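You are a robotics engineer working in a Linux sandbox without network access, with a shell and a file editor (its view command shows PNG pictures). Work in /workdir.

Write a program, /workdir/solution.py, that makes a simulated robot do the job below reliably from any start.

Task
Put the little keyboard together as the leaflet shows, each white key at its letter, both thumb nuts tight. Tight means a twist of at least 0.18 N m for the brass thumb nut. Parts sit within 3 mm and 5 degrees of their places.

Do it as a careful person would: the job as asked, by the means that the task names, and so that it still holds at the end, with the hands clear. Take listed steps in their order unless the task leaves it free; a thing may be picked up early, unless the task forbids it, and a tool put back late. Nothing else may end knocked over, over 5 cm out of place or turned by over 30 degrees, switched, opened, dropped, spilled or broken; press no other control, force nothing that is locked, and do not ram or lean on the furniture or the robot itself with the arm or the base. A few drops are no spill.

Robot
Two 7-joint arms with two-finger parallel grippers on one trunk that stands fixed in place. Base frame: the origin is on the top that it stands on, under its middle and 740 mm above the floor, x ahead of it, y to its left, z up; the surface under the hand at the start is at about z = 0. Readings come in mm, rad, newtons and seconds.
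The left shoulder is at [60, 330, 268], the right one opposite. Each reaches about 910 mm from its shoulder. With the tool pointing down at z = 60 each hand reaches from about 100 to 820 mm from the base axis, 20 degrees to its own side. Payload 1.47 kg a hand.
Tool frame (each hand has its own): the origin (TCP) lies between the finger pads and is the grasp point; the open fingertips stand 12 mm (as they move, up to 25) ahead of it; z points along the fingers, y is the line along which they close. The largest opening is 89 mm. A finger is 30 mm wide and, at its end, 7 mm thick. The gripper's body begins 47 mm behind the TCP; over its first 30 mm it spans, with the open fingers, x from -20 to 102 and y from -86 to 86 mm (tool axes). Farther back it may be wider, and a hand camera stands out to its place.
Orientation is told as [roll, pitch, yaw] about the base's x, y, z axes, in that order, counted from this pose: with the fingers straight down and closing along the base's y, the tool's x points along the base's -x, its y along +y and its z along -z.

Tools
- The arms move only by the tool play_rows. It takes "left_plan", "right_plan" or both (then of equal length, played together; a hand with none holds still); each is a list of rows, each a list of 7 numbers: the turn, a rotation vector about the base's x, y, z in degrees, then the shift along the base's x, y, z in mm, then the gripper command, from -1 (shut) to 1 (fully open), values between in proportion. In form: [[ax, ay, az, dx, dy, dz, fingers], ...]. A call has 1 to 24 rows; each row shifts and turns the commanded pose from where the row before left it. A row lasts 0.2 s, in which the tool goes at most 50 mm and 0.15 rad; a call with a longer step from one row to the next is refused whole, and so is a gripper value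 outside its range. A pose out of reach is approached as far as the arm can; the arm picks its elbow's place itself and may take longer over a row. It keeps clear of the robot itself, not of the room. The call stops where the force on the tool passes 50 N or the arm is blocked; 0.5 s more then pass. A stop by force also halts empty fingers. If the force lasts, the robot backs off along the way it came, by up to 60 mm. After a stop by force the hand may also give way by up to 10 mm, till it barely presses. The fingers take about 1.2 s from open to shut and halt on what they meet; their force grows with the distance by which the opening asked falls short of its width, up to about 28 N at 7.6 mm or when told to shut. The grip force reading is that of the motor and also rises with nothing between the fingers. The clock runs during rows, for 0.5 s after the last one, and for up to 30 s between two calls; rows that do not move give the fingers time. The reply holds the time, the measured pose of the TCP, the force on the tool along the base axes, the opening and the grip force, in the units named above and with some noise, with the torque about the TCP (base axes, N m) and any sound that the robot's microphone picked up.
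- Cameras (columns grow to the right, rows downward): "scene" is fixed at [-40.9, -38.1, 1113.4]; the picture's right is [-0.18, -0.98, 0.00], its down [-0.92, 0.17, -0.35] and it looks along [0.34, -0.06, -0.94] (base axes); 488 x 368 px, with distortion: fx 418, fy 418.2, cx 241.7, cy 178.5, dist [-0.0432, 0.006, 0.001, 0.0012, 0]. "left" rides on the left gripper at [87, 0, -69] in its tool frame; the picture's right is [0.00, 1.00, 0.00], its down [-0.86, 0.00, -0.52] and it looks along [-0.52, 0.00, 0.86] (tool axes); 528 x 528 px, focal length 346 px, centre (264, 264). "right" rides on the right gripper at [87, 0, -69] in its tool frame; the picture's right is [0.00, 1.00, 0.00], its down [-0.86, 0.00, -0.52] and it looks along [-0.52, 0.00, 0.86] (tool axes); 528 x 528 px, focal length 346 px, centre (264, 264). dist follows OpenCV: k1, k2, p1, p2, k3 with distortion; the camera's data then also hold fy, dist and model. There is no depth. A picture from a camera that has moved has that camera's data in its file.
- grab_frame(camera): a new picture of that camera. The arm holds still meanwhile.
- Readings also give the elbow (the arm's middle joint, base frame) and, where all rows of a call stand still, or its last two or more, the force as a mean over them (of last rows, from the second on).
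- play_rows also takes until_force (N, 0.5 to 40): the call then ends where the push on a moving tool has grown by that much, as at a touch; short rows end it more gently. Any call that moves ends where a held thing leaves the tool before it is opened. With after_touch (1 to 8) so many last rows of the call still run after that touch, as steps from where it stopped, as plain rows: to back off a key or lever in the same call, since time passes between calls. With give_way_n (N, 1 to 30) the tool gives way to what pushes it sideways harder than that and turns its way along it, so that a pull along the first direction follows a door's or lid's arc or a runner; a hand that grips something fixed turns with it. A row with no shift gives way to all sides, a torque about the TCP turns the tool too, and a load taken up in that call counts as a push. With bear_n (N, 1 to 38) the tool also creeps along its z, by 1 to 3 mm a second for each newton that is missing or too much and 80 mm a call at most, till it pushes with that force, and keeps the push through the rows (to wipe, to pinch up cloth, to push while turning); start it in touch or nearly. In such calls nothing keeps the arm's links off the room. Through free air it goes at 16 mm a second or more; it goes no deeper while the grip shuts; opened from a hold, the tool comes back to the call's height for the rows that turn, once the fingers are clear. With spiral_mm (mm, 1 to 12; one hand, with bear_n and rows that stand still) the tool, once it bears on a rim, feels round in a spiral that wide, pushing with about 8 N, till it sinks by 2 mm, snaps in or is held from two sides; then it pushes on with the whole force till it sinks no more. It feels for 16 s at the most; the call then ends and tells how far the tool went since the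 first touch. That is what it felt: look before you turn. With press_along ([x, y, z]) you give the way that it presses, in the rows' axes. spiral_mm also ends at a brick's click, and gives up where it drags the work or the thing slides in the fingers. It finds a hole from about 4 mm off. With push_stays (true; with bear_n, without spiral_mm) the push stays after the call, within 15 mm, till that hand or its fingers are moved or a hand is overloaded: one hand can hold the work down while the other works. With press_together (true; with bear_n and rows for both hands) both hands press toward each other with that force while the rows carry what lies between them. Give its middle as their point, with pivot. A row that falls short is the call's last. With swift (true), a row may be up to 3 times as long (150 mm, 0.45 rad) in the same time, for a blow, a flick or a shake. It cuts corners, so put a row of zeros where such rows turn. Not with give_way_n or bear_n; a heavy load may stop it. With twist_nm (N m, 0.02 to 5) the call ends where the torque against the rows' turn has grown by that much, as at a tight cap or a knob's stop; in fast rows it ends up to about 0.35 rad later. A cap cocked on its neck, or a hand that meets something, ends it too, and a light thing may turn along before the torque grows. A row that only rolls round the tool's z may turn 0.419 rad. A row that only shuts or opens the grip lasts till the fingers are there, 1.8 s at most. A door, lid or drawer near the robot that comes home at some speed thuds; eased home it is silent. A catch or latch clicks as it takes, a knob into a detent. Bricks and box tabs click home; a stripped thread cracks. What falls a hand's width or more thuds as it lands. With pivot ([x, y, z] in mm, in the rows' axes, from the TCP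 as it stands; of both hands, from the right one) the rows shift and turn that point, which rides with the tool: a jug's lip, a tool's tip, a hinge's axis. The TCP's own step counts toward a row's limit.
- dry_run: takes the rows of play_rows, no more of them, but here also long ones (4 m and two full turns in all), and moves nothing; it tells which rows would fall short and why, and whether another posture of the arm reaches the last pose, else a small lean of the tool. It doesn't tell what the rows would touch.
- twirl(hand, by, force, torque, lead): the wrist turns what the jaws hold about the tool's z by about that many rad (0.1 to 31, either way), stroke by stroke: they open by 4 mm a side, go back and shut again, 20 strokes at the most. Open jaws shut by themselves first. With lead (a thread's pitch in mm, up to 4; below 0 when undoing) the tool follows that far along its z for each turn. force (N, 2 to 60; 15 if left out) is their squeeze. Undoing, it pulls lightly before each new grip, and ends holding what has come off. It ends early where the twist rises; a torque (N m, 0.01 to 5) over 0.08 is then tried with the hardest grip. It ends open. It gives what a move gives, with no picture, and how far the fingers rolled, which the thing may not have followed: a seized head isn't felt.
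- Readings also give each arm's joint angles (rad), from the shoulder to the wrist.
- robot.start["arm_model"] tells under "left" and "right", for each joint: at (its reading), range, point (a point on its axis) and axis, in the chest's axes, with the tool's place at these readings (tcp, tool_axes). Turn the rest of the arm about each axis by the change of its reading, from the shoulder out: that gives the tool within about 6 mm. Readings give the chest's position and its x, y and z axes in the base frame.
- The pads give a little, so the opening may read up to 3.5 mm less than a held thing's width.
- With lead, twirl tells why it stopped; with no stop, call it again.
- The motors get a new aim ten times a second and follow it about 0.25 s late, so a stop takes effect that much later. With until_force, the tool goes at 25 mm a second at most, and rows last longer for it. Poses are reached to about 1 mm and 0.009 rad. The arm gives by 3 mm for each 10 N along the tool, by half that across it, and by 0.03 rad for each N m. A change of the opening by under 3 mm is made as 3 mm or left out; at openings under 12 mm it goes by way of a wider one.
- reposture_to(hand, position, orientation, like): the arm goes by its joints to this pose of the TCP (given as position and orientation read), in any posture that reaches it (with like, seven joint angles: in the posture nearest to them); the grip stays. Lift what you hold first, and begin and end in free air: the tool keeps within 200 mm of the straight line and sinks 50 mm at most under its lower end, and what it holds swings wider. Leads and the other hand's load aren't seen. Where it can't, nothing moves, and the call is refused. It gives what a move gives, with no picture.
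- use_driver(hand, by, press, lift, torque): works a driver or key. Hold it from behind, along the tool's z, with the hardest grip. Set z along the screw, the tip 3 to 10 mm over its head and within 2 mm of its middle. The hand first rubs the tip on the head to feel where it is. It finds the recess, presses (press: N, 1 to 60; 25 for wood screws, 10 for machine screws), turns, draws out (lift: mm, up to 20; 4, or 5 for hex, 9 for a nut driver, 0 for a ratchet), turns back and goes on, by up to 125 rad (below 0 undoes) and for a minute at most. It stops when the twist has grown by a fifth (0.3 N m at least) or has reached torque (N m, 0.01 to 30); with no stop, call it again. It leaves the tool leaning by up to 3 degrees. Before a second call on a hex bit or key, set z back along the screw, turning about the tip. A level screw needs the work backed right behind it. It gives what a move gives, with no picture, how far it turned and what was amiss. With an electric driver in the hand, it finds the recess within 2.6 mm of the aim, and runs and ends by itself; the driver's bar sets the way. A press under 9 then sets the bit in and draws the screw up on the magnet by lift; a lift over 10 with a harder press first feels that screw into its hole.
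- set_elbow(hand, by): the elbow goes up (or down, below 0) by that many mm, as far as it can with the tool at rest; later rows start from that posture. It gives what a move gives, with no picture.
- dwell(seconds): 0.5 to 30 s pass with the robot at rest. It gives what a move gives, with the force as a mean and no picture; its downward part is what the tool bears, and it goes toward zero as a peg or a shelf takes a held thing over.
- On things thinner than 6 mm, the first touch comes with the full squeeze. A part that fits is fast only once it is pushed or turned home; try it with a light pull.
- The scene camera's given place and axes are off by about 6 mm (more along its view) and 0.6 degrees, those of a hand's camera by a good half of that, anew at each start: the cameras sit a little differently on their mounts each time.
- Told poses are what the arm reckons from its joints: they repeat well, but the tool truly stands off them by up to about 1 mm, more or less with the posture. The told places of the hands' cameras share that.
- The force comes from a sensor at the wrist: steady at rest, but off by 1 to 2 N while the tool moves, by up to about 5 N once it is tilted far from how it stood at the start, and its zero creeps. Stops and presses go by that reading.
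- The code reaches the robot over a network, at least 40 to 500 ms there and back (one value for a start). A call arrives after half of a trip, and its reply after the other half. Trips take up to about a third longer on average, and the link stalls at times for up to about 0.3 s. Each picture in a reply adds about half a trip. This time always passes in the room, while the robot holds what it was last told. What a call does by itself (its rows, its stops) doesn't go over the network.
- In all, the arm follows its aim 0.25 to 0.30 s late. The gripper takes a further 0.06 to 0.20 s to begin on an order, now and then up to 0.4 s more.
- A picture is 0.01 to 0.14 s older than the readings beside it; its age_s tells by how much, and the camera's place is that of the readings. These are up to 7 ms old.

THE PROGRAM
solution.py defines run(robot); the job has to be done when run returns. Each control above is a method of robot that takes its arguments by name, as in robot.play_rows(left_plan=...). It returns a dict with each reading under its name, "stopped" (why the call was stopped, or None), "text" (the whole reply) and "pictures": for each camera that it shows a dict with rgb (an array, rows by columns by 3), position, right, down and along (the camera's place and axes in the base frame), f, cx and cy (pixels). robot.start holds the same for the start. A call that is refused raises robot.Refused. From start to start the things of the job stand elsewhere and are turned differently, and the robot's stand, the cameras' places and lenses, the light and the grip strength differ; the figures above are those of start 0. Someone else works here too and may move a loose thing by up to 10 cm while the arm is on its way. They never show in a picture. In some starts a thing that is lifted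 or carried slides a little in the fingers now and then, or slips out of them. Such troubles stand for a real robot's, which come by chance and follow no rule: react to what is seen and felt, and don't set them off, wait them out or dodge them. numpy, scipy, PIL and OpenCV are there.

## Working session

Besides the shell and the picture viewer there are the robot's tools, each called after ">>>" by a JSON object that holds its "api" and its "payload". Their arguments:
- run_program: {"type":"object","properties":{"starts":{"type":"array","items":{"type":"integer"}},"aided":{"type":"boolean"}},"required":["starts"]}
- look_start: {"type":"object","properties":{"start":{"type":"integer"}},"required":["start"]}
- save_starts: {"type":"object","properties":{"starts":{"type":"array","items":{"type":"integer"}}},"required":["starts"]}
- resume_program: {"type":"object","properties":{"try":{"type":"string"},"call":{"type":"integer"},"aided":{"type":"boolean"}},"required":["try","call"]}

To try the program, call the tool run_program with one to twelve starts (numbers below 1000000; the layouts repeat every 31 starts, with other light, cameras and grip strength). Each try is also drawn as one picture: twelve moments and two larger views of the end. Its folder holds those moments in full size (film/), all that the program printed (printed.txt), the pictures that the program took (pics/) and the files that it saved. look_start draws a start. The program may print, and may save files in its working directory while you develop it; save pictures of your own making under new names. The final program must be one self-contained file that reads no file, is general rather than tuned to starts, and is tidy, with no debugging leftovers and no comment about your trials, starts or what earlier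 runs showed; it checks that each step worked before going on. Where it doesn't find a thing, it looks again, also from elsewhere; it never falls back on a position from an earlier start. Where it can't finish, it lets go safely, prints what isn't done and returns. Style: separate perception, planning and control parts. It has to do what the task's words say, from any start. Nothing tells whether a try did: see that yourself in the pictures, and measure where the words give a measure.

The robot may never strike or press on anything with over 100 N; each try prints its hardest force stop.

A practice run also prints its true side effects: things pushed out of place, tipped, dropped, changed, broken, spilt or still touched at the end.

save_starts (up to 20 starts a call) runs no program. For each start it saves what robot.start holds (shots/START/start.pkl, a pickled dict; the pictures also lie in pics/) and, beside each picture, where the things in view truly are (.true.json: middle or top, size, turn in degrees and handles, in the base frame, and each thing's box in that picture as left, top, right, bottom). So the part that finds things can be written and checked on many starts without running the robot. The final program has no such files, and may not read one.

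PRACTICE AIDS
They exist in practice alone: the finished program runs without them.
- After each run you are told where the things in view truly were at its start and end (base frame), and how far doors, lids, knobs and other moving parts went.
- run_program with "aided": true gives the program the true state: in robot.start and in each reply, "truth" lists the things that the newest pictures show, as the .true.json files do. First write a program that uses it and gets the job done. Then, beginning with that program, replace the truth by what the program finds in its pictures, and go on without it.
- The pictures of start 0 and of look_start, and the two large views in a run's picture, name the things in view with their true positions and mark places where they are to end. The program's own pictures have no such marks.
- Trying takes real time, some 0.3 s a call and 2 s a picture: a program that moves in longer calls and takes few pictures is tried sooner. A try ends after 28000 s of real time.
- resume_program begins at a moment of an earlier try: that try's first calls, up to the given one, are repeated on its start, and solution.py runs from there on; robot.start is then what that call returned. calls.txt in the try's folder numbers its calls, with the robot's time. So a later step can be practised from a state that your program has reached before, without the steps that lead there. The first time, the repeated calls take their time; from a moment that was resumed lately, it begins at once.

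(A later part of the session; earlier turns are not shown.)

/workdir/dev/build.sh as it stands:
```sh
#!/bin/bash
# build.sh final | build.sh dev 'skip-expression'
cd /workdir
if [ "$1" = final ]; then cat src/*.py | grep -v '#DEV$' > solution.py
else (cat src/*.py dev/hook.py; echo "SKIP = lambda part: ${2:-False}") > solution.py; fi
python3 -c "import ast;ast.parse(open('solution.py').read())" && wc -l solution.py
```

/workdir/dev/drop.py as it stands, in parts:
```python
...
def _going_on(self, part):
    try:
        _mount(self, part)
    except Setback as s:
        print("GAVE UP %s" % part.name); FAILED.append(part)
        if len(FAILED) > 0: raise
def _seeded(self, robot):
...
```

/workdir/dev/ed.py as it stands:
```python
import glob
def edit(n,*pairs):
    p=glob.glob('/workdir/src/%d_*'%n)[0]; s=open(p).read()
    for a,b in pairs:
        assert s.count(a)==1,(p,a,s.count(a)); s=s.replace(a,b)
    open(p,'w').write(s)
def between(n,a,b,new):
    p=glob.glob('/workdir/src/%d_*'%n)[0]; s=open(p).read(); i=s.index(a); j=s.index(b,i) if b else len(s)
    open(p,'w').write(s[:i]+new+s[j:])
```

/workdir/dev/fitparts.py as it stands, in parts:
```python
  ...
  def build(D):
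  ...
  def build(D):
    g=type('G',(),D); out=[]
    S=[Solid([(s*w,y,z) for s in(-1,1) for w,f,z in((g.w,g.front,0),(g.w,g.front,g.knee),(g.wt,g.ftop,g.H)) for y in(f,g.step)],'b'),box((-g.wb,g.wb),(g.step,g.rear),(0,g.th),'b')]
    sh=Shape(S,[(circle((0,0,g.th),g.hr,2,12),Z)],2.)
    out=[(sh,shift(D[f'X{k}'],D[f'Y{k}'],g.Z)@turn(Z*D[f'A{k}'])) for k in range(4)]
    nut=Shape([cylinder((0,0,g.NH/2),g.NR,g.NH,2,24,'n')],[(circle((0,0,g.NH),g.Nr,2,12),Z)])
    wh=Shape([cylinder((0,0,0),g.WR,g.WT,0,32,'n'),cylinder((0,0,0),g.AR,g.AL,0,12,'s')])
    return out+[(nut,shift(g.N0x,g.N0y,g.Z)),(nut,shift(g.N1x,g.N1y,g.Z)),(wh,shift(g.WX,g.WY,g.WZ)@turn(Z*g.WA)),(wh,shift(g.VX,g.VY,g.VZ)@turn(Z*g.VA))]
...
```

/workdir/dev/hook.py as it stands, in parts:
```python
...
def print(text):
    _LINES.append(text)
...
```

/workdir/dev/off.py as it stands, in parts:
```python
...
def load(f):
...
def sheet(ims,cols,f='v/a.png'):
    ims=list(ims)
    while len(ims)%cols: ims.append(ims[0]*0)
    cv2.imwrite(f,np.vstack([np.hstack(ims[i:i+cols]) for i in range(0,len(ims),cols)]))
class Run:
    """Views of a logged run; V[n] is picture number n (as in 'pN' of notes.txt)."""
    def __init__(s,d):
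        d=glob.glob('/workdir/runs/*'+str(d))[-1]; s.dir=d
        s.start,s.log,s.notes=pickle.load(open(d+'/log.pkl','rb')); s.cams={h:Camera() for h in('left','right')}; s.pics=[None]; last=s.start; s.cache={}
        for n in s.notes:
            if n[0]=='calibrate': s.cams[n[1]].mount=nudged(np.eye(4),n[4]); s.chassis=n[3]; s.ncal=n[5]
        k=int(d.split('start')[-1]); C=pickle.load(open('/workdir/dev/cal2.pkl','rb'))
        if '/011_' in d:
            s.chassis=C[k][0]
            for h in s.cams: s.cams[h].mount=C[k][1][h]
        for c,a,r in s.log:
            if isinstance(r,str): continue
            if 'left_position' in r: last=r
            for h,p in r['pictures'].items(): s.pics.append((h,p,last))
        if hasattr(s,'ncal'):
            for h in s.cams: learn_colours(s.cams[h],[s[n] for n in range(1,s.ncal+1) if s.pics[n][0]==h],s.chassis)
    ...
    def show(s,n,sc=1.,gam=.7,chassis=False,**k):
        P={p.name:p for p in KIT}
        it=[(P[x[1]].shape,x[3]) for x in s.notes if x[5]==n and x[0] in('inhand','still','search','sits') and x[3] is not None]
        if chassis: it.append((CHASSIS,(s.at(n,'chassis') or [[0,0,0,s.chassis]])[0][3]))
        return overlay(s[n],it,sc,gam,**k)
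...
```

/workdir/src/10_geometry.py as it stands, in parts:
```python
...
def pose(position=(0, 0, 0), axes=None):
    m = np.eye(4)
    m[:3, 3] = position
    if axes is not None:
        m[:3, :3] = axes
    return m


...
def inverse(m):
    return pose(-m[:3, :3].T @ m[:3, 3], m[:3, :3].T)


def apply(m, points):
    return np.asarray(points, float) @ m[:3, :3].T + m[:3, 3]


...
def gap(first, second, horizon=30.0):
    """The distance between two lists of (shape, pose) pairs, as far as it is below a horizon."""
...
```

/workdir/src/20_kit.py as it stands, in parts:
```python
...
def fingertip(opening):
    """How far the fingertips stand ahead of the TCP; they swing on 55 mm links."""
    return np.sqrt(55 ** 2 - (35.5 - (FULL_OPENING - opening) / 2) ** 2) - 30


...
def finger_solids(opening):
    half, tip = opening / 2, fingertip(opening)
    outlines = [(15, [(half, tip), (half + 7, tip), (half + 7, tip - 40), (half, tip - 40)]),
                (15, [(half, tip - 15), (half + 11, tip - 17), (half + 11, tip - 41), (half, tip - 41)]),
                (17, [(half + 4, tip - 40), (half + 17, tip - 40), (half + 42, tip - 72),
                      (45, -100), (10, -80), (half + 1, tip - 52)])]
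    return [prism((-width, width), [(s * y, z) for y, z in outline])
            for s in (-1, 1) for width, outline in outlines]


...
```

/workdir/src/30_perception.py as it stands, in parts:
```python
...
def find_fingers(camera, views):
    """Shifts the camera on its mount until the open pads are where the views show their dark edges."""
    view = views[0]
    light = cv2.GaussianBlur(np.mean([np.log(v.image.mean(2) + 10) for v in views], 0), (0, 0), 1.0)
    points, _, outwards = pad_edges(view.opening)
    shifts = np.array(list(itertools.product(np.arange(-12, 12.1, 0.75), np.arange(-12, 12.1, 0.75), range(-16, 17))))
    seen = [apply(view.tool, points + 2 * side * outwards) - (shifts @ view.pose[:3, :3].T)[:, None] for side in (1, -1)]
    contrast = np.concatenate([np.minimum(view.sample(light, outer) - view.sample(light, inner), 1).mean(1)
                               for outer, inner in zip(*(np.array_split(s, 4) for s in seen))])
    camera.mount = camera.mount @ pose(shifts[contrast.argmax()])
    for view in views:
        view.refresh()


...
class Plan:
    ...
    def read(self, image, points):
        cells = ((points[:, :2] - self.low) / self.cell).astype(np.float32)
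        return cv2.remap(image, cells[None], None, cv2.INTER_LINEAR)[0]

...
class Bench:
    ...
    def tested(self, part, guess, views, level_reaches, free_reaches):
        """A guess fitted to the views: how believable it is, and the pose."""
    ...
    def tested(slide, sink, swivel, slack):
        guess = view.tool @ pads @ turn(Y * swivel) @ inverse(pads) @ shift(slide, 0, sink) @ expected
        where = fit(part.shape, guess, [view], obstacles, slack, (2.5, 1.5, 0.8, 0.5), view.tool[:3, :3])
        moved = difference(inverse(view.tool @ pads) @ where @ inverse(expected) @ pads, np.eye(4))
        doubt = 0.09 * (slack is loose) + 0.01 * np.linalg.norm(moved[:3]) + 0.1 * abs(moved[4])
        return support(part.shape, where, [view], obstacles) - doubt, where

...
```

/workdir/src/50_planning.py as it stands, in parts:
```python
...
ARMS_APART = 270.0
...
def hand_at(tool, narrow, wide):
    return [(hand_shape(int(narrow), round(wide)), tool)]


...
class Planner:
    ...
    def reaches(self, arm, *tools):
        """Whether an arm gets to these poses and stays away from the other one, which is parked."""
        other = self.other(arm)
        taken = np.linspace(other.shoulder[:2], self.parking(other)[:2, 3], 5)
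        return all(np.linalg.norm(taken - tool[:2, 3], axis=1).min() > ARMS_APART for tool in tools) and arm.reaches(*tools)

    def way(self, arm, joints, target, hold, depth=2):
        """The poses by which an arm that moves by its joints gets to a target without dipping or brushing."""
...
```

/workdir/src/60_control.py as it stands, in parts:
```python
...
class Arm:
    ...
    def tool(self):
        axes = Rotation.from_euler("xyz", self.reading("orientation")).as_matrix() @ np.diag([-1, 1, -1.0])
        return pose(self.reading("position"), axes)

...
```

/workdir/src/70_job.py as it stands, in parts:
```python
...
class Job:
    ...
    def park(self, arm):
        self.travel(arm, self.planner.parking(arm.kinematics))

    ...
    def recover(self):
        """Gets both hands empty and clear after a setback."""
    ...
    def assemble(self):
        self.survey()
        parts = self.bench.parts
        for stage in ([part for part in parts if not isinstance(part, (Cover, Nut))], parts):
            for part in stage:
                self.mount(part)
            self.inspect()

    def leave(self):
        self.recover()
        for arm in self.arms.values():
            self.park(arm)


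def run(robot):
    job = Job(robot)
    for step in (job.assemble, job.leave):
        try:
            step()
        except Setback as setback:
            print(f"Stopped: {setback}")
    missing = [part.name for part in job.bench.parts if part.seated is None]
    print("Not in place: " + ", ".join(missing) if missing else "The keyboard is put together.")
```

```bash
cd /workdir; cat > /tmp/t.py <<'E'
exec(open('dev/off.py').read())
R=Run('start1000'); Q=Run('start201')
sheet([R.show(54,1.2),R.show(56,1.2),Q.show(18,1.2)],3)
print(R.log[169][2]['text'][:900]); print(Q.log[44][2]['text'][:900])
for i in range(166,172): print(R.log[i][0],R.log[i][2].get('t'))
for i in range(41,47): print(Q.log[i][0],Q.log[i][2].get('t'))
for i,(c,a,r) in enumerate(Q.log[:140]):
    if c=='play_rows' and a.get('until_force') and len(list(a.values())[0])==9: print(i, round(r['t']-Q.log[i-2][2]['t'],2), r['left_position'])
E
python3 /tmp/t.py; sed -n '/#165 /,/#185 /p' runs/014_start1000/notes.txt | cut -c1-150
```

```text
t: 308.4
left_position: [326.8, 305.6, 46.6]
left_orientation: [-0.002, 0.0, 3.079]
left_contact_force: [0.7, -0.3, 0.5]
left_torque: [0.04, 0.12, 0.0]
left_opening: 18.0
left_grip_force: 0.0
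left_joint angles: [0.084, -0.283, 0.009, 2.957, 0.003, 0.468, 0.026]
left_elbow: [28.9, 331.9, 564.0]
right_position: [291.8, -448.0, 279.9]
right_orientation: [0.002, 0.002, 2.672]
right_contact_force: [0.0, -0.1, 0.1]
right_torque: [0.02, 0.01, -0.01]
right_opening: 88.7
right_grip_force: 0.1
right_joint angles: [-0.461, -0.773, -0.005, 2.532, -0.005, 1.382, 0.005]
right_elbow: [-90.0, -256.0, 513.9]
left joints allow a turn about the tool's z of: [3.84, -3.665]
chest position: [-0.1, -0.1, 268.0]
chest axes: [[1.0, 0.0, 0.0], [0.0, 1.0, 0.0], [0.0, 0.0, 1.0]]
stops so far: 1, the hardest at 50 N
stopped in row 9 (left hand): the force on the tool passed its limit at 50 N (the readings are from a
t: 110.1
left_position: [445.3, 374.1, 45.8]
left_orientation: [0.007, -0.002, 3.068]
left_contact_force: [0.4, -0.1, 0.1]
left_torque: [0.01, 0.06, -0.01]
left_opening: 31.2
left_grip_force: 0.1
left_joint angles: [-0.169, 0.091, 0.052, 2.546, 0.005, 0.506, -0.194]
left_elbow: [138.1, 340.9, 555.1]
right_position: [291.8, -448.3, 279.8]
right_orientation: [0.004, -0.002, 2.67]
right_contact_force: [-0.1, -0.1, 0.3]
right_torque: [0.01, -0.02, 0.0]
right_opening: 88.8
right_grip_force: 0.0
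right_joint angles: [-0.457, -0.77, -0.009, 2.531, -0.01, 1.384, 0.01]
right_elbow: [-89.2, -256.8, 514.9]
left joints allow a turn about the tool's z of: [2.793, -3.316]
chest position: [-0.0, 0.0, 268.2]
chest axes: [[1.0, 0.0, 0.0], [0.0, 1.0, 0.0], [0.0, 0.0, 1.0]]
stops so far: 1, the hardest at 50 N
stopped in row 9 (left hand): the force on the tool passed its limit at 50 N (the readings are fro
play_rows 303.8
play_rows 305.1
grab_frame None
play_rows 308.4
play_rows 309.5
play_rows 310.8
play_rows 105.2
play_rows 106.5
grab_frame None
play_rows 110.1
play_rows 111.9
play_rows 113.3
44 3.6 [445.3, 374.1, 45.8]
64 3.3 [292.6, -120.1, 41.1]
88 3.4 [320.4, 332.9, 41.6]
112 3.4 [499.8, 271.2, 41.2]
136 3.4 [365.2, 467.3, 45.5]
  #165 p53 search white key D 0.90 [335.5, 306.1, 20.2] yaw -93.5 tilt 0.1
  #169 p54 still white key D 0.85 [335.2, 306.0, 20.0] yaw -93.5 tilt 0.0
  #170 stopped: stopped in row 9 (left hand): the force on the tool passed its limit a
white key D: the fingers did not get it
  #177 p56 chassis  0.82 [445.1, 50.2, 10.8] yaw -90.0 tilt 0.0
  #193 p63 search white key D 0.79 [335.9, 307.5, 21.4] yaw -93.2 tilt 0.7
  #197 p65 search white key D 0.89 [335.3, 306.1, 20.0] yaw -93.5 tilt 0.2
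  #201 p66 still white key D 0.83 [335.3, 306.0, 20.0] yaw -93.5 tilt 0.0
  #202 stopped: stopped in row 9 (left hand): the force on the tool changed by as much
white key D: the fingers did not get it
  #209 p68 search white key D 0.90 [335.4, 306.0, 20.5] yaw -93.5 tilt 0.1
  #213 p69 still white key D 0.86 [335.3, 305.9, 20.0] yaw -93.5 tilt 0.0
  #214 stopped: stopped in row 9 (left hand): the force on the tool changed by as much
  #215 p69 grasp white key D 13.60 [335.3, 306.2, 46.4] yaw -3.5 tilt 179.9
  #219 p70 inhand white key D 0.86 [446.6, 75.9, 109.1] yaw -90.2 tilt 0.2 d [0.0, 0.2, 0.1] [-4, -1, 2]
  #219 p70 chassis  0.85 [444.8, 50.0, 10.8] yaw -90.2 tilt 0.0
  #221 p71 inhand white key D 0.85 [446.7, 73.2, 69.6] yaw -90.2 tilt 0.4 d [-0.0, 0.1, 0.0] [-2, 0, 0]
  #221 p71 chassis  0.86 [444.5, 49.9, 10.8] yaw -90.2 tilt 0.0
  #223 p71 down white key D 0.00 [446.6, 74.2, 64.5] yaw 0.0 tilt 179.5 d [-0.1, -0.3, 0.1] [3, 2, 1]
  #224 p72 inhand white key D 0.83 [446.5, 73.7, 38.1] yaw -90.3 tilt 0.2 d [0.1, 0.1, 0.0] [1, -1, 1]
  #229 p73 chassis  0.87 [445.0, 49.7, 10.7] yaw -90.2 tilt 0.0
  #229 p73 sits white key D 0.88 [447.2, 73.8, 38.7] yaw -90.2 tilt 0.2 d [0.6, 0.0, 0.9] [3, -2, 0]
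  #233 p75 search white key E 0.87 [500.1, 277.0, 20.5] yaw -89.1 tilt 0.2
  #237 p76 still white key E 0.86 [499.8, 277.0, 20.0] yaw -89.1 tilt 0.0
  #239 p76 grasp white key E 13.60 [499.6, 272.8, 41.8] yaw 1.1 tilt 179.8
  #243 p77 inhand white key E 0.84 [447.7, 51.3, 108.3] yaw -90.3 tilt 0.2 d [0.3, 0.2, 0.0] [-5, -1, 0]
  #243 p77 chassis  0.88 [444.9, 49.9, 10.7] yaw -90.2 tilt 0.0
  #245 p78 inhand white key E 0.86 [447.1, 50.7, 69.7] yaw -90.1 tilt 0.4 d [-0.1, 0.1, 0.0] [-3, -1, 0]
  #245 p78 chassis  0.89 [444.7, 49.6, 10.6] yaw -90.2 tilt 0.0
  #247 stopped: stopped in row 12 (left hand): the force on the tool changed by as muc
  #247 p78 down white key E 0.00 [445.8, 46.0, 65.7] yaw -0.1 tilt 179.6 d [-0.4, -0.2, 6.1] [-1, 1, 2]
  #248 p79 inhand white key E 0.82 [446.0, 50.4, 44.1] yaw -90.0 tilt 0.3 d [0.0, -0.1, 0.0] [-2, -1, -2]
  #249 p80 inhand white key E 0.82 [446.2, 50.3, 44.4] yaw -89.9 tilt 0.5 d [0.2, -0.0, 0.0] [-4, -1, -1]
  #249 p80 chassis  0.90 [444.8, 49.9, 10.7] yaw -90.2 tilt 0.0
  #251 p81 inhand white key E 0.85 [446.5, 49.5, 70.4] yaw -90.3 tilt 0.2 d [-0.2, 0.1, -0.1] [2, 1, 0]
  #251 p81 chassis  0.89 [444.9, 49.6, 10.7] yaw -90.2 tilt 0.0
  #253 p81 down white key E 0.00 [446.3, 46.4, 59.8] yaw -0.3 tilt 179.6 d [-0.0, 0.3, 0.3] [-5, 2, -1]
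  #254 p82 inhand white key E 0.87 [446.7, 50.4, 38.2] yaw -90.2 tilt 0.6 d [0.1, 0.1, 0.0] [-5, -1, 0]
  #259 p83 chassis  0.84 [444.7, 49.9, 10.8] yaw -90.2 tilt 0.0
  #259 p83 sits white key E 0.85 [446.8, 50.6, 38.9] yaw -90.5 tilt 0.2 d [0.8, -0.1, 1.0] [3, 2, -4]
  #263 p85 search white key F 0.89 [253.4, 487.7, 21.5] yaw -133.5 tilt 1.9
  #267 p86 still white key F 0.81 [253.2, 487.7, 21.3] yaw -133.6 tilt 2.5
  #269 p86 grasp white key F 12.40 [256.6, 490.5, 47.8] yaw -43.6 tilt 177.4
  #273 p87 inhand white key F 0.88 [446.0, 27.1, 109.2] yaw -90.6 tilt 0.5 d [-0.5, 0.2, -0.2] [2, 3, 2]
  #273 p87 chassis  0.83 [444.9, 49.9, 10.9] yaw -90.2 tilt 0.0
  #275 p88 inhand white key F 0.90 [446.1, 27.5, 69.5] yaw -90.2 tilt 0.1 d [0.0, 0.0, -0.2] [2, 2, 1]
  #275 p88 chassis  0.86 [444.6, 49.7, 10.9] yaw -90.2 tilt 0.0
  #277 p88 down white key F 10.00 [447.0, 32.5, 74.4] yaw 0.1 tilt 179.7 d [-0.3, -0.2, 9.9] [1, 7, 1]
  #278 p89 inhand white key F 0.90 [446.1, 26.8, 48.0] yaw -90.2 tilt 0.4 d [0.1, -0.2, -0.1] [5, 0, 0]
  #283 p90 chassis  0.86 [444.8, 50.0, 10.9] yaw -90.2 tilt 0.0
  #283 p90 sits white key F 0.93 [446.6, 27.1, 38.7] yaw -90.3 tilt 0.2 d [0.7, -0.3, 0.5] [0, 4, -1]
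  #287 p92 search white key G 0.88 [319.8, 277.1, 20.1] yaw -88.2 tilt 0.5
  #291 p93 still white key G 0.93 [319.8, 276.9, 20.0] yaw -88.2 tilt 0.0
  #293 p93 grasp white key G 12.40 [319.4, 278.4, 41.8] yaw 1.9 tilt 179.8
  #297 p94 inhand white key G 0.88 [446.1, 5.0, 108.6] yaw -90.2 tilt 0.1 d [0.1, 0.1, 0.2] [-1, -4, 2]
  #297 p94 chassis  0.85 [444.8, 50.1, 11.0] yaw -90.2 tilt 0.0
  #299 p95 inhand white key G 0.89 [446.7, 2.8, 70.5] yaw -90.3 tilt 0.3 d [0.0, 0.0, 0.1] [1, -1, 1]
  #299 p95 chassis  0.89 [445.2, 49.8, 11.1] yaw -90.2 tilt 0.0
  #301 p95 down white key G 0.00 [446.6, 5.4, 60.3] yaw -0.1 tilt 179.5 d [0.0, -0.3, 0.2] [1, -2, 0]
  #302 p96 inhand white key G 0.88 [446.4, 3.1, 38.3] yaw -90.3 tilt 0.1 d [0.0, -0.1, 0.0] [2, -1, 0]
  #307 p97 chassis  0.80 [445.2, 49.7, 11.0] yaw -90.2 tilt 0.0
  #307 p97 sits white key G 0.95 [447.1, 3.1, 38.5] yaw -90.2 tilt 0.3 d [0.8, 0.0, 0.5] [4, 3, 0]
  #311 p99 search white key A 0.92 [500.4, 332.8, 21.1] yaw -92.2 tilt 0.4
  #315 p100 still white key A 0.95 [499.9, 332.7, 20.1] yaw -92.3 tilt 0.0
  #317 p100 grasp white key A 12.40 [499.3, 331.1, 41.8] yaw -2.6 tilt 179.7
  #321 p101 inhand white key A 0.90 [446.6, -21.3, 108.9] yaw -90.4 tilt 0.2 d [0.4, 0.3, 0.0] [0, -1, 4]
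  #321 p101 chassis  0.80 [444.9, 50.3, 11.1] yaw -90.3 tilt 0.0
  #323 p102 inhand white key A 0.91 [447.0, -18.7, 70.5] yaw -90.4 tilt 0.1 d [0.0, -0.0, 0.0] [3, -1, 0]
  #323 p102 chassis  0.81 [444.9, 49.8, 11.1] yaw -90.3 tilt 0.0
  #325 p102 down white key A 0.00 [445.7, -20.9, 60.2] yaw -0.1 tilt 179.6 d [0.1, 0.1, 0.2] [0, 0, 0]
  #326 p103 inhand white key A 0.87 [446.3, -19.6, 38.3] yaw -90.3 tilt 0.0 d [-0.0, -0.0, -0.0] [0, 0, -1]
  #331 p104 chassis  0.85 [445.2, 50.2, 11.2] yaw -90.2 tilt 0.0
  #331 p104 sits white key A 0.92 [446.7, -19.6, 38.8] yaw -90.2 tilt 0.3 d [0.6, -0.3, 0.8] [5, -2, 0]
  #335 p106 search white key B 0.90 [320.5, 389.4, 21.3] yaw -89.2 tilt 0.6
  #339 p107 still white key B 0.94 [320.0, 388.8, 20.0] yaw -89.4 tilt 0.0
  #341 p107 grasp white key B 12.40 [319.8, 384.0, 42.7] yaw 0.4 tilt 179.9
  #344 p107 DROP white key B 0.30 [406.9, 303.7, 109.1] yaw -89.6 tilt 0.0
white key B: it left the fingers
  #352 p109 search white key B 0.81 [408.7, 242.3, 19.8] yaw 9.1 tilt 89.5
  #356 p111 search white key B 0.83 [409.6, 242.5, 19.5] yaw -3.9 tilt 88.1
white key B: no hand can take it where it lies
  #360 p113 search white key B 0.88 [410.1, 242.5, 20.6] yaw -2.4 tilt 88.3
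white key B: no hand can take it where it lies
  #364 p115 chassis  0.76 [444.9, 50.7, 11.0] yaw -90.1 tilt 0.0
  #380 p122 search white key B 0.81 [410.2, 243.6, 20.5] yaw -8.3 tilt 87.7
  #384 p124 search white key B 0.78 [409.0, 242.5, 19.5] yaw -3.7 tilt 88.1
white key B: no hand can take it where it lies
  #388 p126 search white key B 0.87 [409.9, 242.5, 20.0] yaw -1.2 tilt 88.4
white key B: no hand can take it where it lies
  #392 p128 search white key B 0.83 [409.9, 242.4, 19.8] yaw -0.3 tilt 88.5
white key B: no hand can take it where it lies
GAVE UP white key B
Stopped: the white key B could not be put in its place
Not in place: white key B, white key C', black key 1, black key 2, black key 3, black key 4, black key 5, pitch wheel, modulation wheel, hinge cover, 
```

View /workdir/v/a.png

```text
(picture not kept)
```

```bash
cd /workdir; cat > /tmp/t.py <<'E'
exec(open('dev/off.py').read())
for s,n,name,i in (('start1000',54,'white key D',169),('start201',18,'white key C',44)):
    R=Run(s); b,P=R.bench(n); r=R.log[i][2]
    T=pose(r['left_position'],Rotation.from_euler('xyz',r['left_orientation']).as_matrix()@np.diag([-1,1,-1.])); o=r['left_opening']
    print(s,'opening',o,'tip',fingertip(o))
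    for q in b.parts:
        if q.pose is not None:
            bel,w=b.tested(q,q.pose,[R[n-2],R[n-1],R[n]],(3,),(3,2,1)) if np.linalg.norm(apply(q.pose,q.shape.middle)-T[:3,3])<130 else (0,q.pose)
            pts=apply(inverse(T)@w,np.r_[q.shape.points,q.shape.corners]); m=(np.abs(pts[:,0])<22)&(np.abs(pts[:,1])<45)
            if m.any():
                print(' ',q.name,round(bel,2),'x',pts[m,0].min().round(1),pts[m,0].max().round(1),'y',pts[m,1].min().round(1),pts[m,1].max().round(1),'z',pts[m,2].min().round(1), 'gap',gap(hand_at(T,o,o),[(q.shape,w)]).round(1))
                print('    ',[tuple(c) for c in apply(inverse(T)@w,q.shape.corners).round(1).tolist() if abs(c[0])<30 and c[2]<22])
E
python3 /tmp/t.py
```

```text
start1000 opening 18.0 tip 25.0
  white key D 0.85 x -21.9 22.0 y -12.1 10.5 z 17.2 gap 1.5
     [(-19.9, -7.4, 17.4), (-19.9, 5.7, 17.3), (-19.9, -12.1, 17.4), (-19.9, 10.4, 17.2)]
  white key G 0.9 x -21.7 21.4 y 18.7 35.1 z 17.5 gap 2.9
     []
start201 opening 31.2 tip 24.602564042359766
  white key C 0.92 x -19.7 21.1 y -7.3 6.2 z 15.9 gap 8.3
     [(27.4, 5.9, 16.0), (27.3, -7.2, 15.9), (27.4, 5.9, 16.0), (27.2, -16.6, 15.8)]
  white key A 0.95 x -16.6 21.2 y 27.3 44.9 z 16.4 gap 4.9
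     [(29.6, 33.7, 16.4), (-14.8, 28.5, 16.5), (29.3, 27.0, 16.5), (-14.0, 51.0, 16.4), (-16.6, 28.6, 18.8), (-16.6, 28.6, 16.5), (-14.8, 28.6, 18.8), (-14.8, 28.5, 16.5), (-15.8, 51.1, 18.7), (-15.8, 51.1, 16.4), (-14.0, 51.0, 18.7), (-14.0, 51.0, 16.4)]
```

```bash
cd /workdir; cat > dev/t18.py <<'E'
exec(open('dev/off.py').read())
rows=[]
for d in sorted(glob.glob('runs/01[234]_*')):
    st,log,N=pickle.load(open(d+'/log.pkl','rb')); poses={}
    for x in N:
        if x[0] in('search','still'): poses[x[1]]=x[3] if x[2]>.6 else None
        if x[0]=='grasp': poses[x[1]]=None
        if x[0]=='still' and x[2]>.45:
            c,a,r=log[x[6]]
            if c!='play_rows' or not a.get('until_force'): continue
            h='left' if 'left_plan' in a else 'right'
            T=pose(r[h+'_position'],Rotation.from_euler('xyz',r[h+'_orientation']).as_matrix()@np.diag([-1,1,-1.])); o=r[h+'_opening']
            out=[]
            for n,w in poses.items():
                if w is None: continue
                sh=PART[n].shape; p=apply(inverse(T)@w,np.r_[sh.points,sh.corners]); lat=np.abs(p[:,1])-o/2; up=fingertip(o)-p[:,2]
                m=(np.abs(p[:,0])<15)&(lat>0)&(lat<22)&(up>3)
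                if m.any(): out.append('%s lat %.1f up %.1f'%(n[-5:],lat[m].min(),up[m].max()))
                m=(np.abs(p[:,0])<24)&(np.abs(p[:,0])>15)&(lat>0)&(lat<7)&(up>3)
                if m.any(): out.append('%s X %.1f up %.1f'%(n[-5:],np.abs(p[m,0]).min(),up[m].max()))
            if out or r['stopped']: print(d[-12:],x[1][-8:],'o',o,'STOP' if r['stopped'] else '    ',out)
E
python3 dev/t18.py | cut -c1-150
```

```text
012_start155 te key C o 31.4      ["ey C' lat 21.9 up 4.6"]
012_start155 mb nut 1 o 44.6      ['nut 2 lat 11.5 up 10.9']
012_start164 ck key 4 o 24.4      ['key 5 lat 14.6 up 15.3']
012_start165 te key F o 30.0      ['wheel lat 20.6 up 23.9']
012_start165 ck key 3 o 29.3      ['key 5 lat 17.6 up 9.3']
012_start176 ck key 4 o 28.8      ['key 5 lat 16.1 up 10.5']
012_start178 ck key 2 o 20.0      ['key 4 lat 16.2 up 13.5']
012_start185 te key C o 31.5      ["ey C' lat 21.1 up 11.5"]
013_start195 ck key 3 o 29.7 STOP ['key 5 lat 12.7 up 6.7']
013_start196 te key C o 30.8      ["ey C' lat 15.2 up 12.9"]
013_start196 ck key 2 o 28.8      ['key 4 lat 16.6 up 11.7']
013_start201 te key C o 31.2 STOP ['key A lat 11.4 up 7.5']
013_start201 te key B o 30.4      ['key B X 23.9 up 16.2']
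013_start207 te key F o 30.4      ['key B lat 21.4 up 9.7']
013_start207 ck key 2 o 29.6      ['key 3 lat 16.3 up 8.8']
013_start209 ck key 4 o 19.2      ['key 5 lat 16.0 up 15.1']
013_start211 te key C o 30.8      ["ey C' lat 16.5 up 6.1"]
013_start211 ck key 1 o 29.9      ['key 3 lat 10.3 up 10.8']
14_start1000 te key D o 18.3 STOP ['key G lat 9.1 up 8.8']
14_start1000 te key D o 18.0 STOP ['key D X 20.1 up 7.4', 'key G lat 9.0 up 8.7']
14_start1000 te key D o 17.7 STOP ['key D X 20.8 up 7.5', 'key G lat 10.3 up 8.7']
14_start1000 te key D o 18.0 STOP ['key G lat 9.4 up 8.8']
14_start1008 te key D o 21.2      ['key G lat 19.3 up 4.8']
14_start1012 te key D o 30.4      ['key B lat 15.2 up 13.2']
14_start1012 te key G o 30.4      ['key A lat 20.8 up 13.1']
14_start1012 ck key 2 o 48.1 STOP []
14_start1012 ck key 2 o 47.6 STOP []
14_start1012 ck key 2 o 48.1 STOP []
14_start1017 te key C o 31.5      ["ey C' lat 17.5 up 6.3"]
14_start1017 ck key 3 o 29.7      ['key 4 lat 9.6 up 8.9']
014_start995 te key G o 30.8      ['cover lat 20.0 up 5.6']
```

```bash
cd /workdir; cat > /tmp/e.py <<'E'
import sys; sys.path.insert(0,'/workdir/dev')
from ed import *
edit(20,("""                (15, [(half, tip - 15), (half + 11, tip - 17), (half + 11, tip - 41), (half, tip - 41)]),
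""","""                (15, [(half, tip - 8.5), (half + 10.3, tip - 8.5), (half + 11, tip - 17),
                      (half + 11, tip - 41), (half, tip - 41)]),
"""))
edit(30,("""    seen = [apply(view.tool, points + 2 * side * outwards) - (shifts @ view.pose[:3, :3].T)[:, None] for side in (1, -1)]
""","""    moves = (shifts @ view.pose[:3, :3].T)[:, None]
    seen = [apply(view.tool, points + 2 * side * outwards) - moves for side in (1, -1)]
"""))
edit(50,("""        return all(np.linalg.norm(taken - tool[:2, 3], axis=1).min() > ARMS_APART for tool in tools) and arm.reaches(*tools)
""","""        apart = min(np.linalg.norm(taken - tool[:2, 3], axis=1).min() for tool in tools)
        return apart > ARMS_APART and arm.reaches(*tools)
"""))
between(70,"    def leave(self):",None,'''    def leave(self):
        """Sets down what is still held and takes both hands out of the way."""
        for _ in range(3):
            try:
                self.recover()
                for arm in self.arms.values():
                    self.park(arm)
                return
            except Setback as setback:
                print(f"Clearing the hands: {setback}")


def run(robot):
    job = Job(robot)
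    try:
        job.assemble()
    except Setback as setback:
        print(f"Stopped: {setback}")
    finally:
        job.leave()
    missing = [part.name for part in job.bench.parts if part.seated is None]
    print("Not in place: " + ", ".join(missing) if missing else "The keyboard is put together.")
''')
E
python3 /tmp/e.py
(timeout 560 python3 dev/t_all.py $(seq 0 15) > /tmp/tb1.txt 2>&1 &) ; timeout 560 python3 dev/t_all.py $(seq 16 30) > /tmp/tb2.txt 2>&1; sleep 15; diff <(cat /tmp/ta1.txt /tmp/ta2.txt) <(cat /tmp/tb1.txt /tmp/tb2.txt) | cut -c1-220
```

```text
(no output)
```

```bash
cd /workdir; cat > dev/build_drop.sh <<'E'
#!/bin/bash
cd /workdir; dev/build.sh dev 'part.name=="thumb nut 2"'; cat dev/drop.py >> solution.py
cat >> solution.py <<'F'
def PLAN_DROPS(rng, names):
    chosen = [names[rng.integers(0, 13)], names[rng.integers(13, 15)], names[15], names[16]]
    return {n: float(rng.uniform(0.05, 0.9)) for n in chosen}
ATTEMPTS = 8
F
E
chmod +x dev/build_drop.sh; sed -i 's/if len(FAILED) > 0: raise/if len(FAILED) > 1: raise/' dev/drop.py; dev/build_drop.sh
```

```text
2090 solution.py
```

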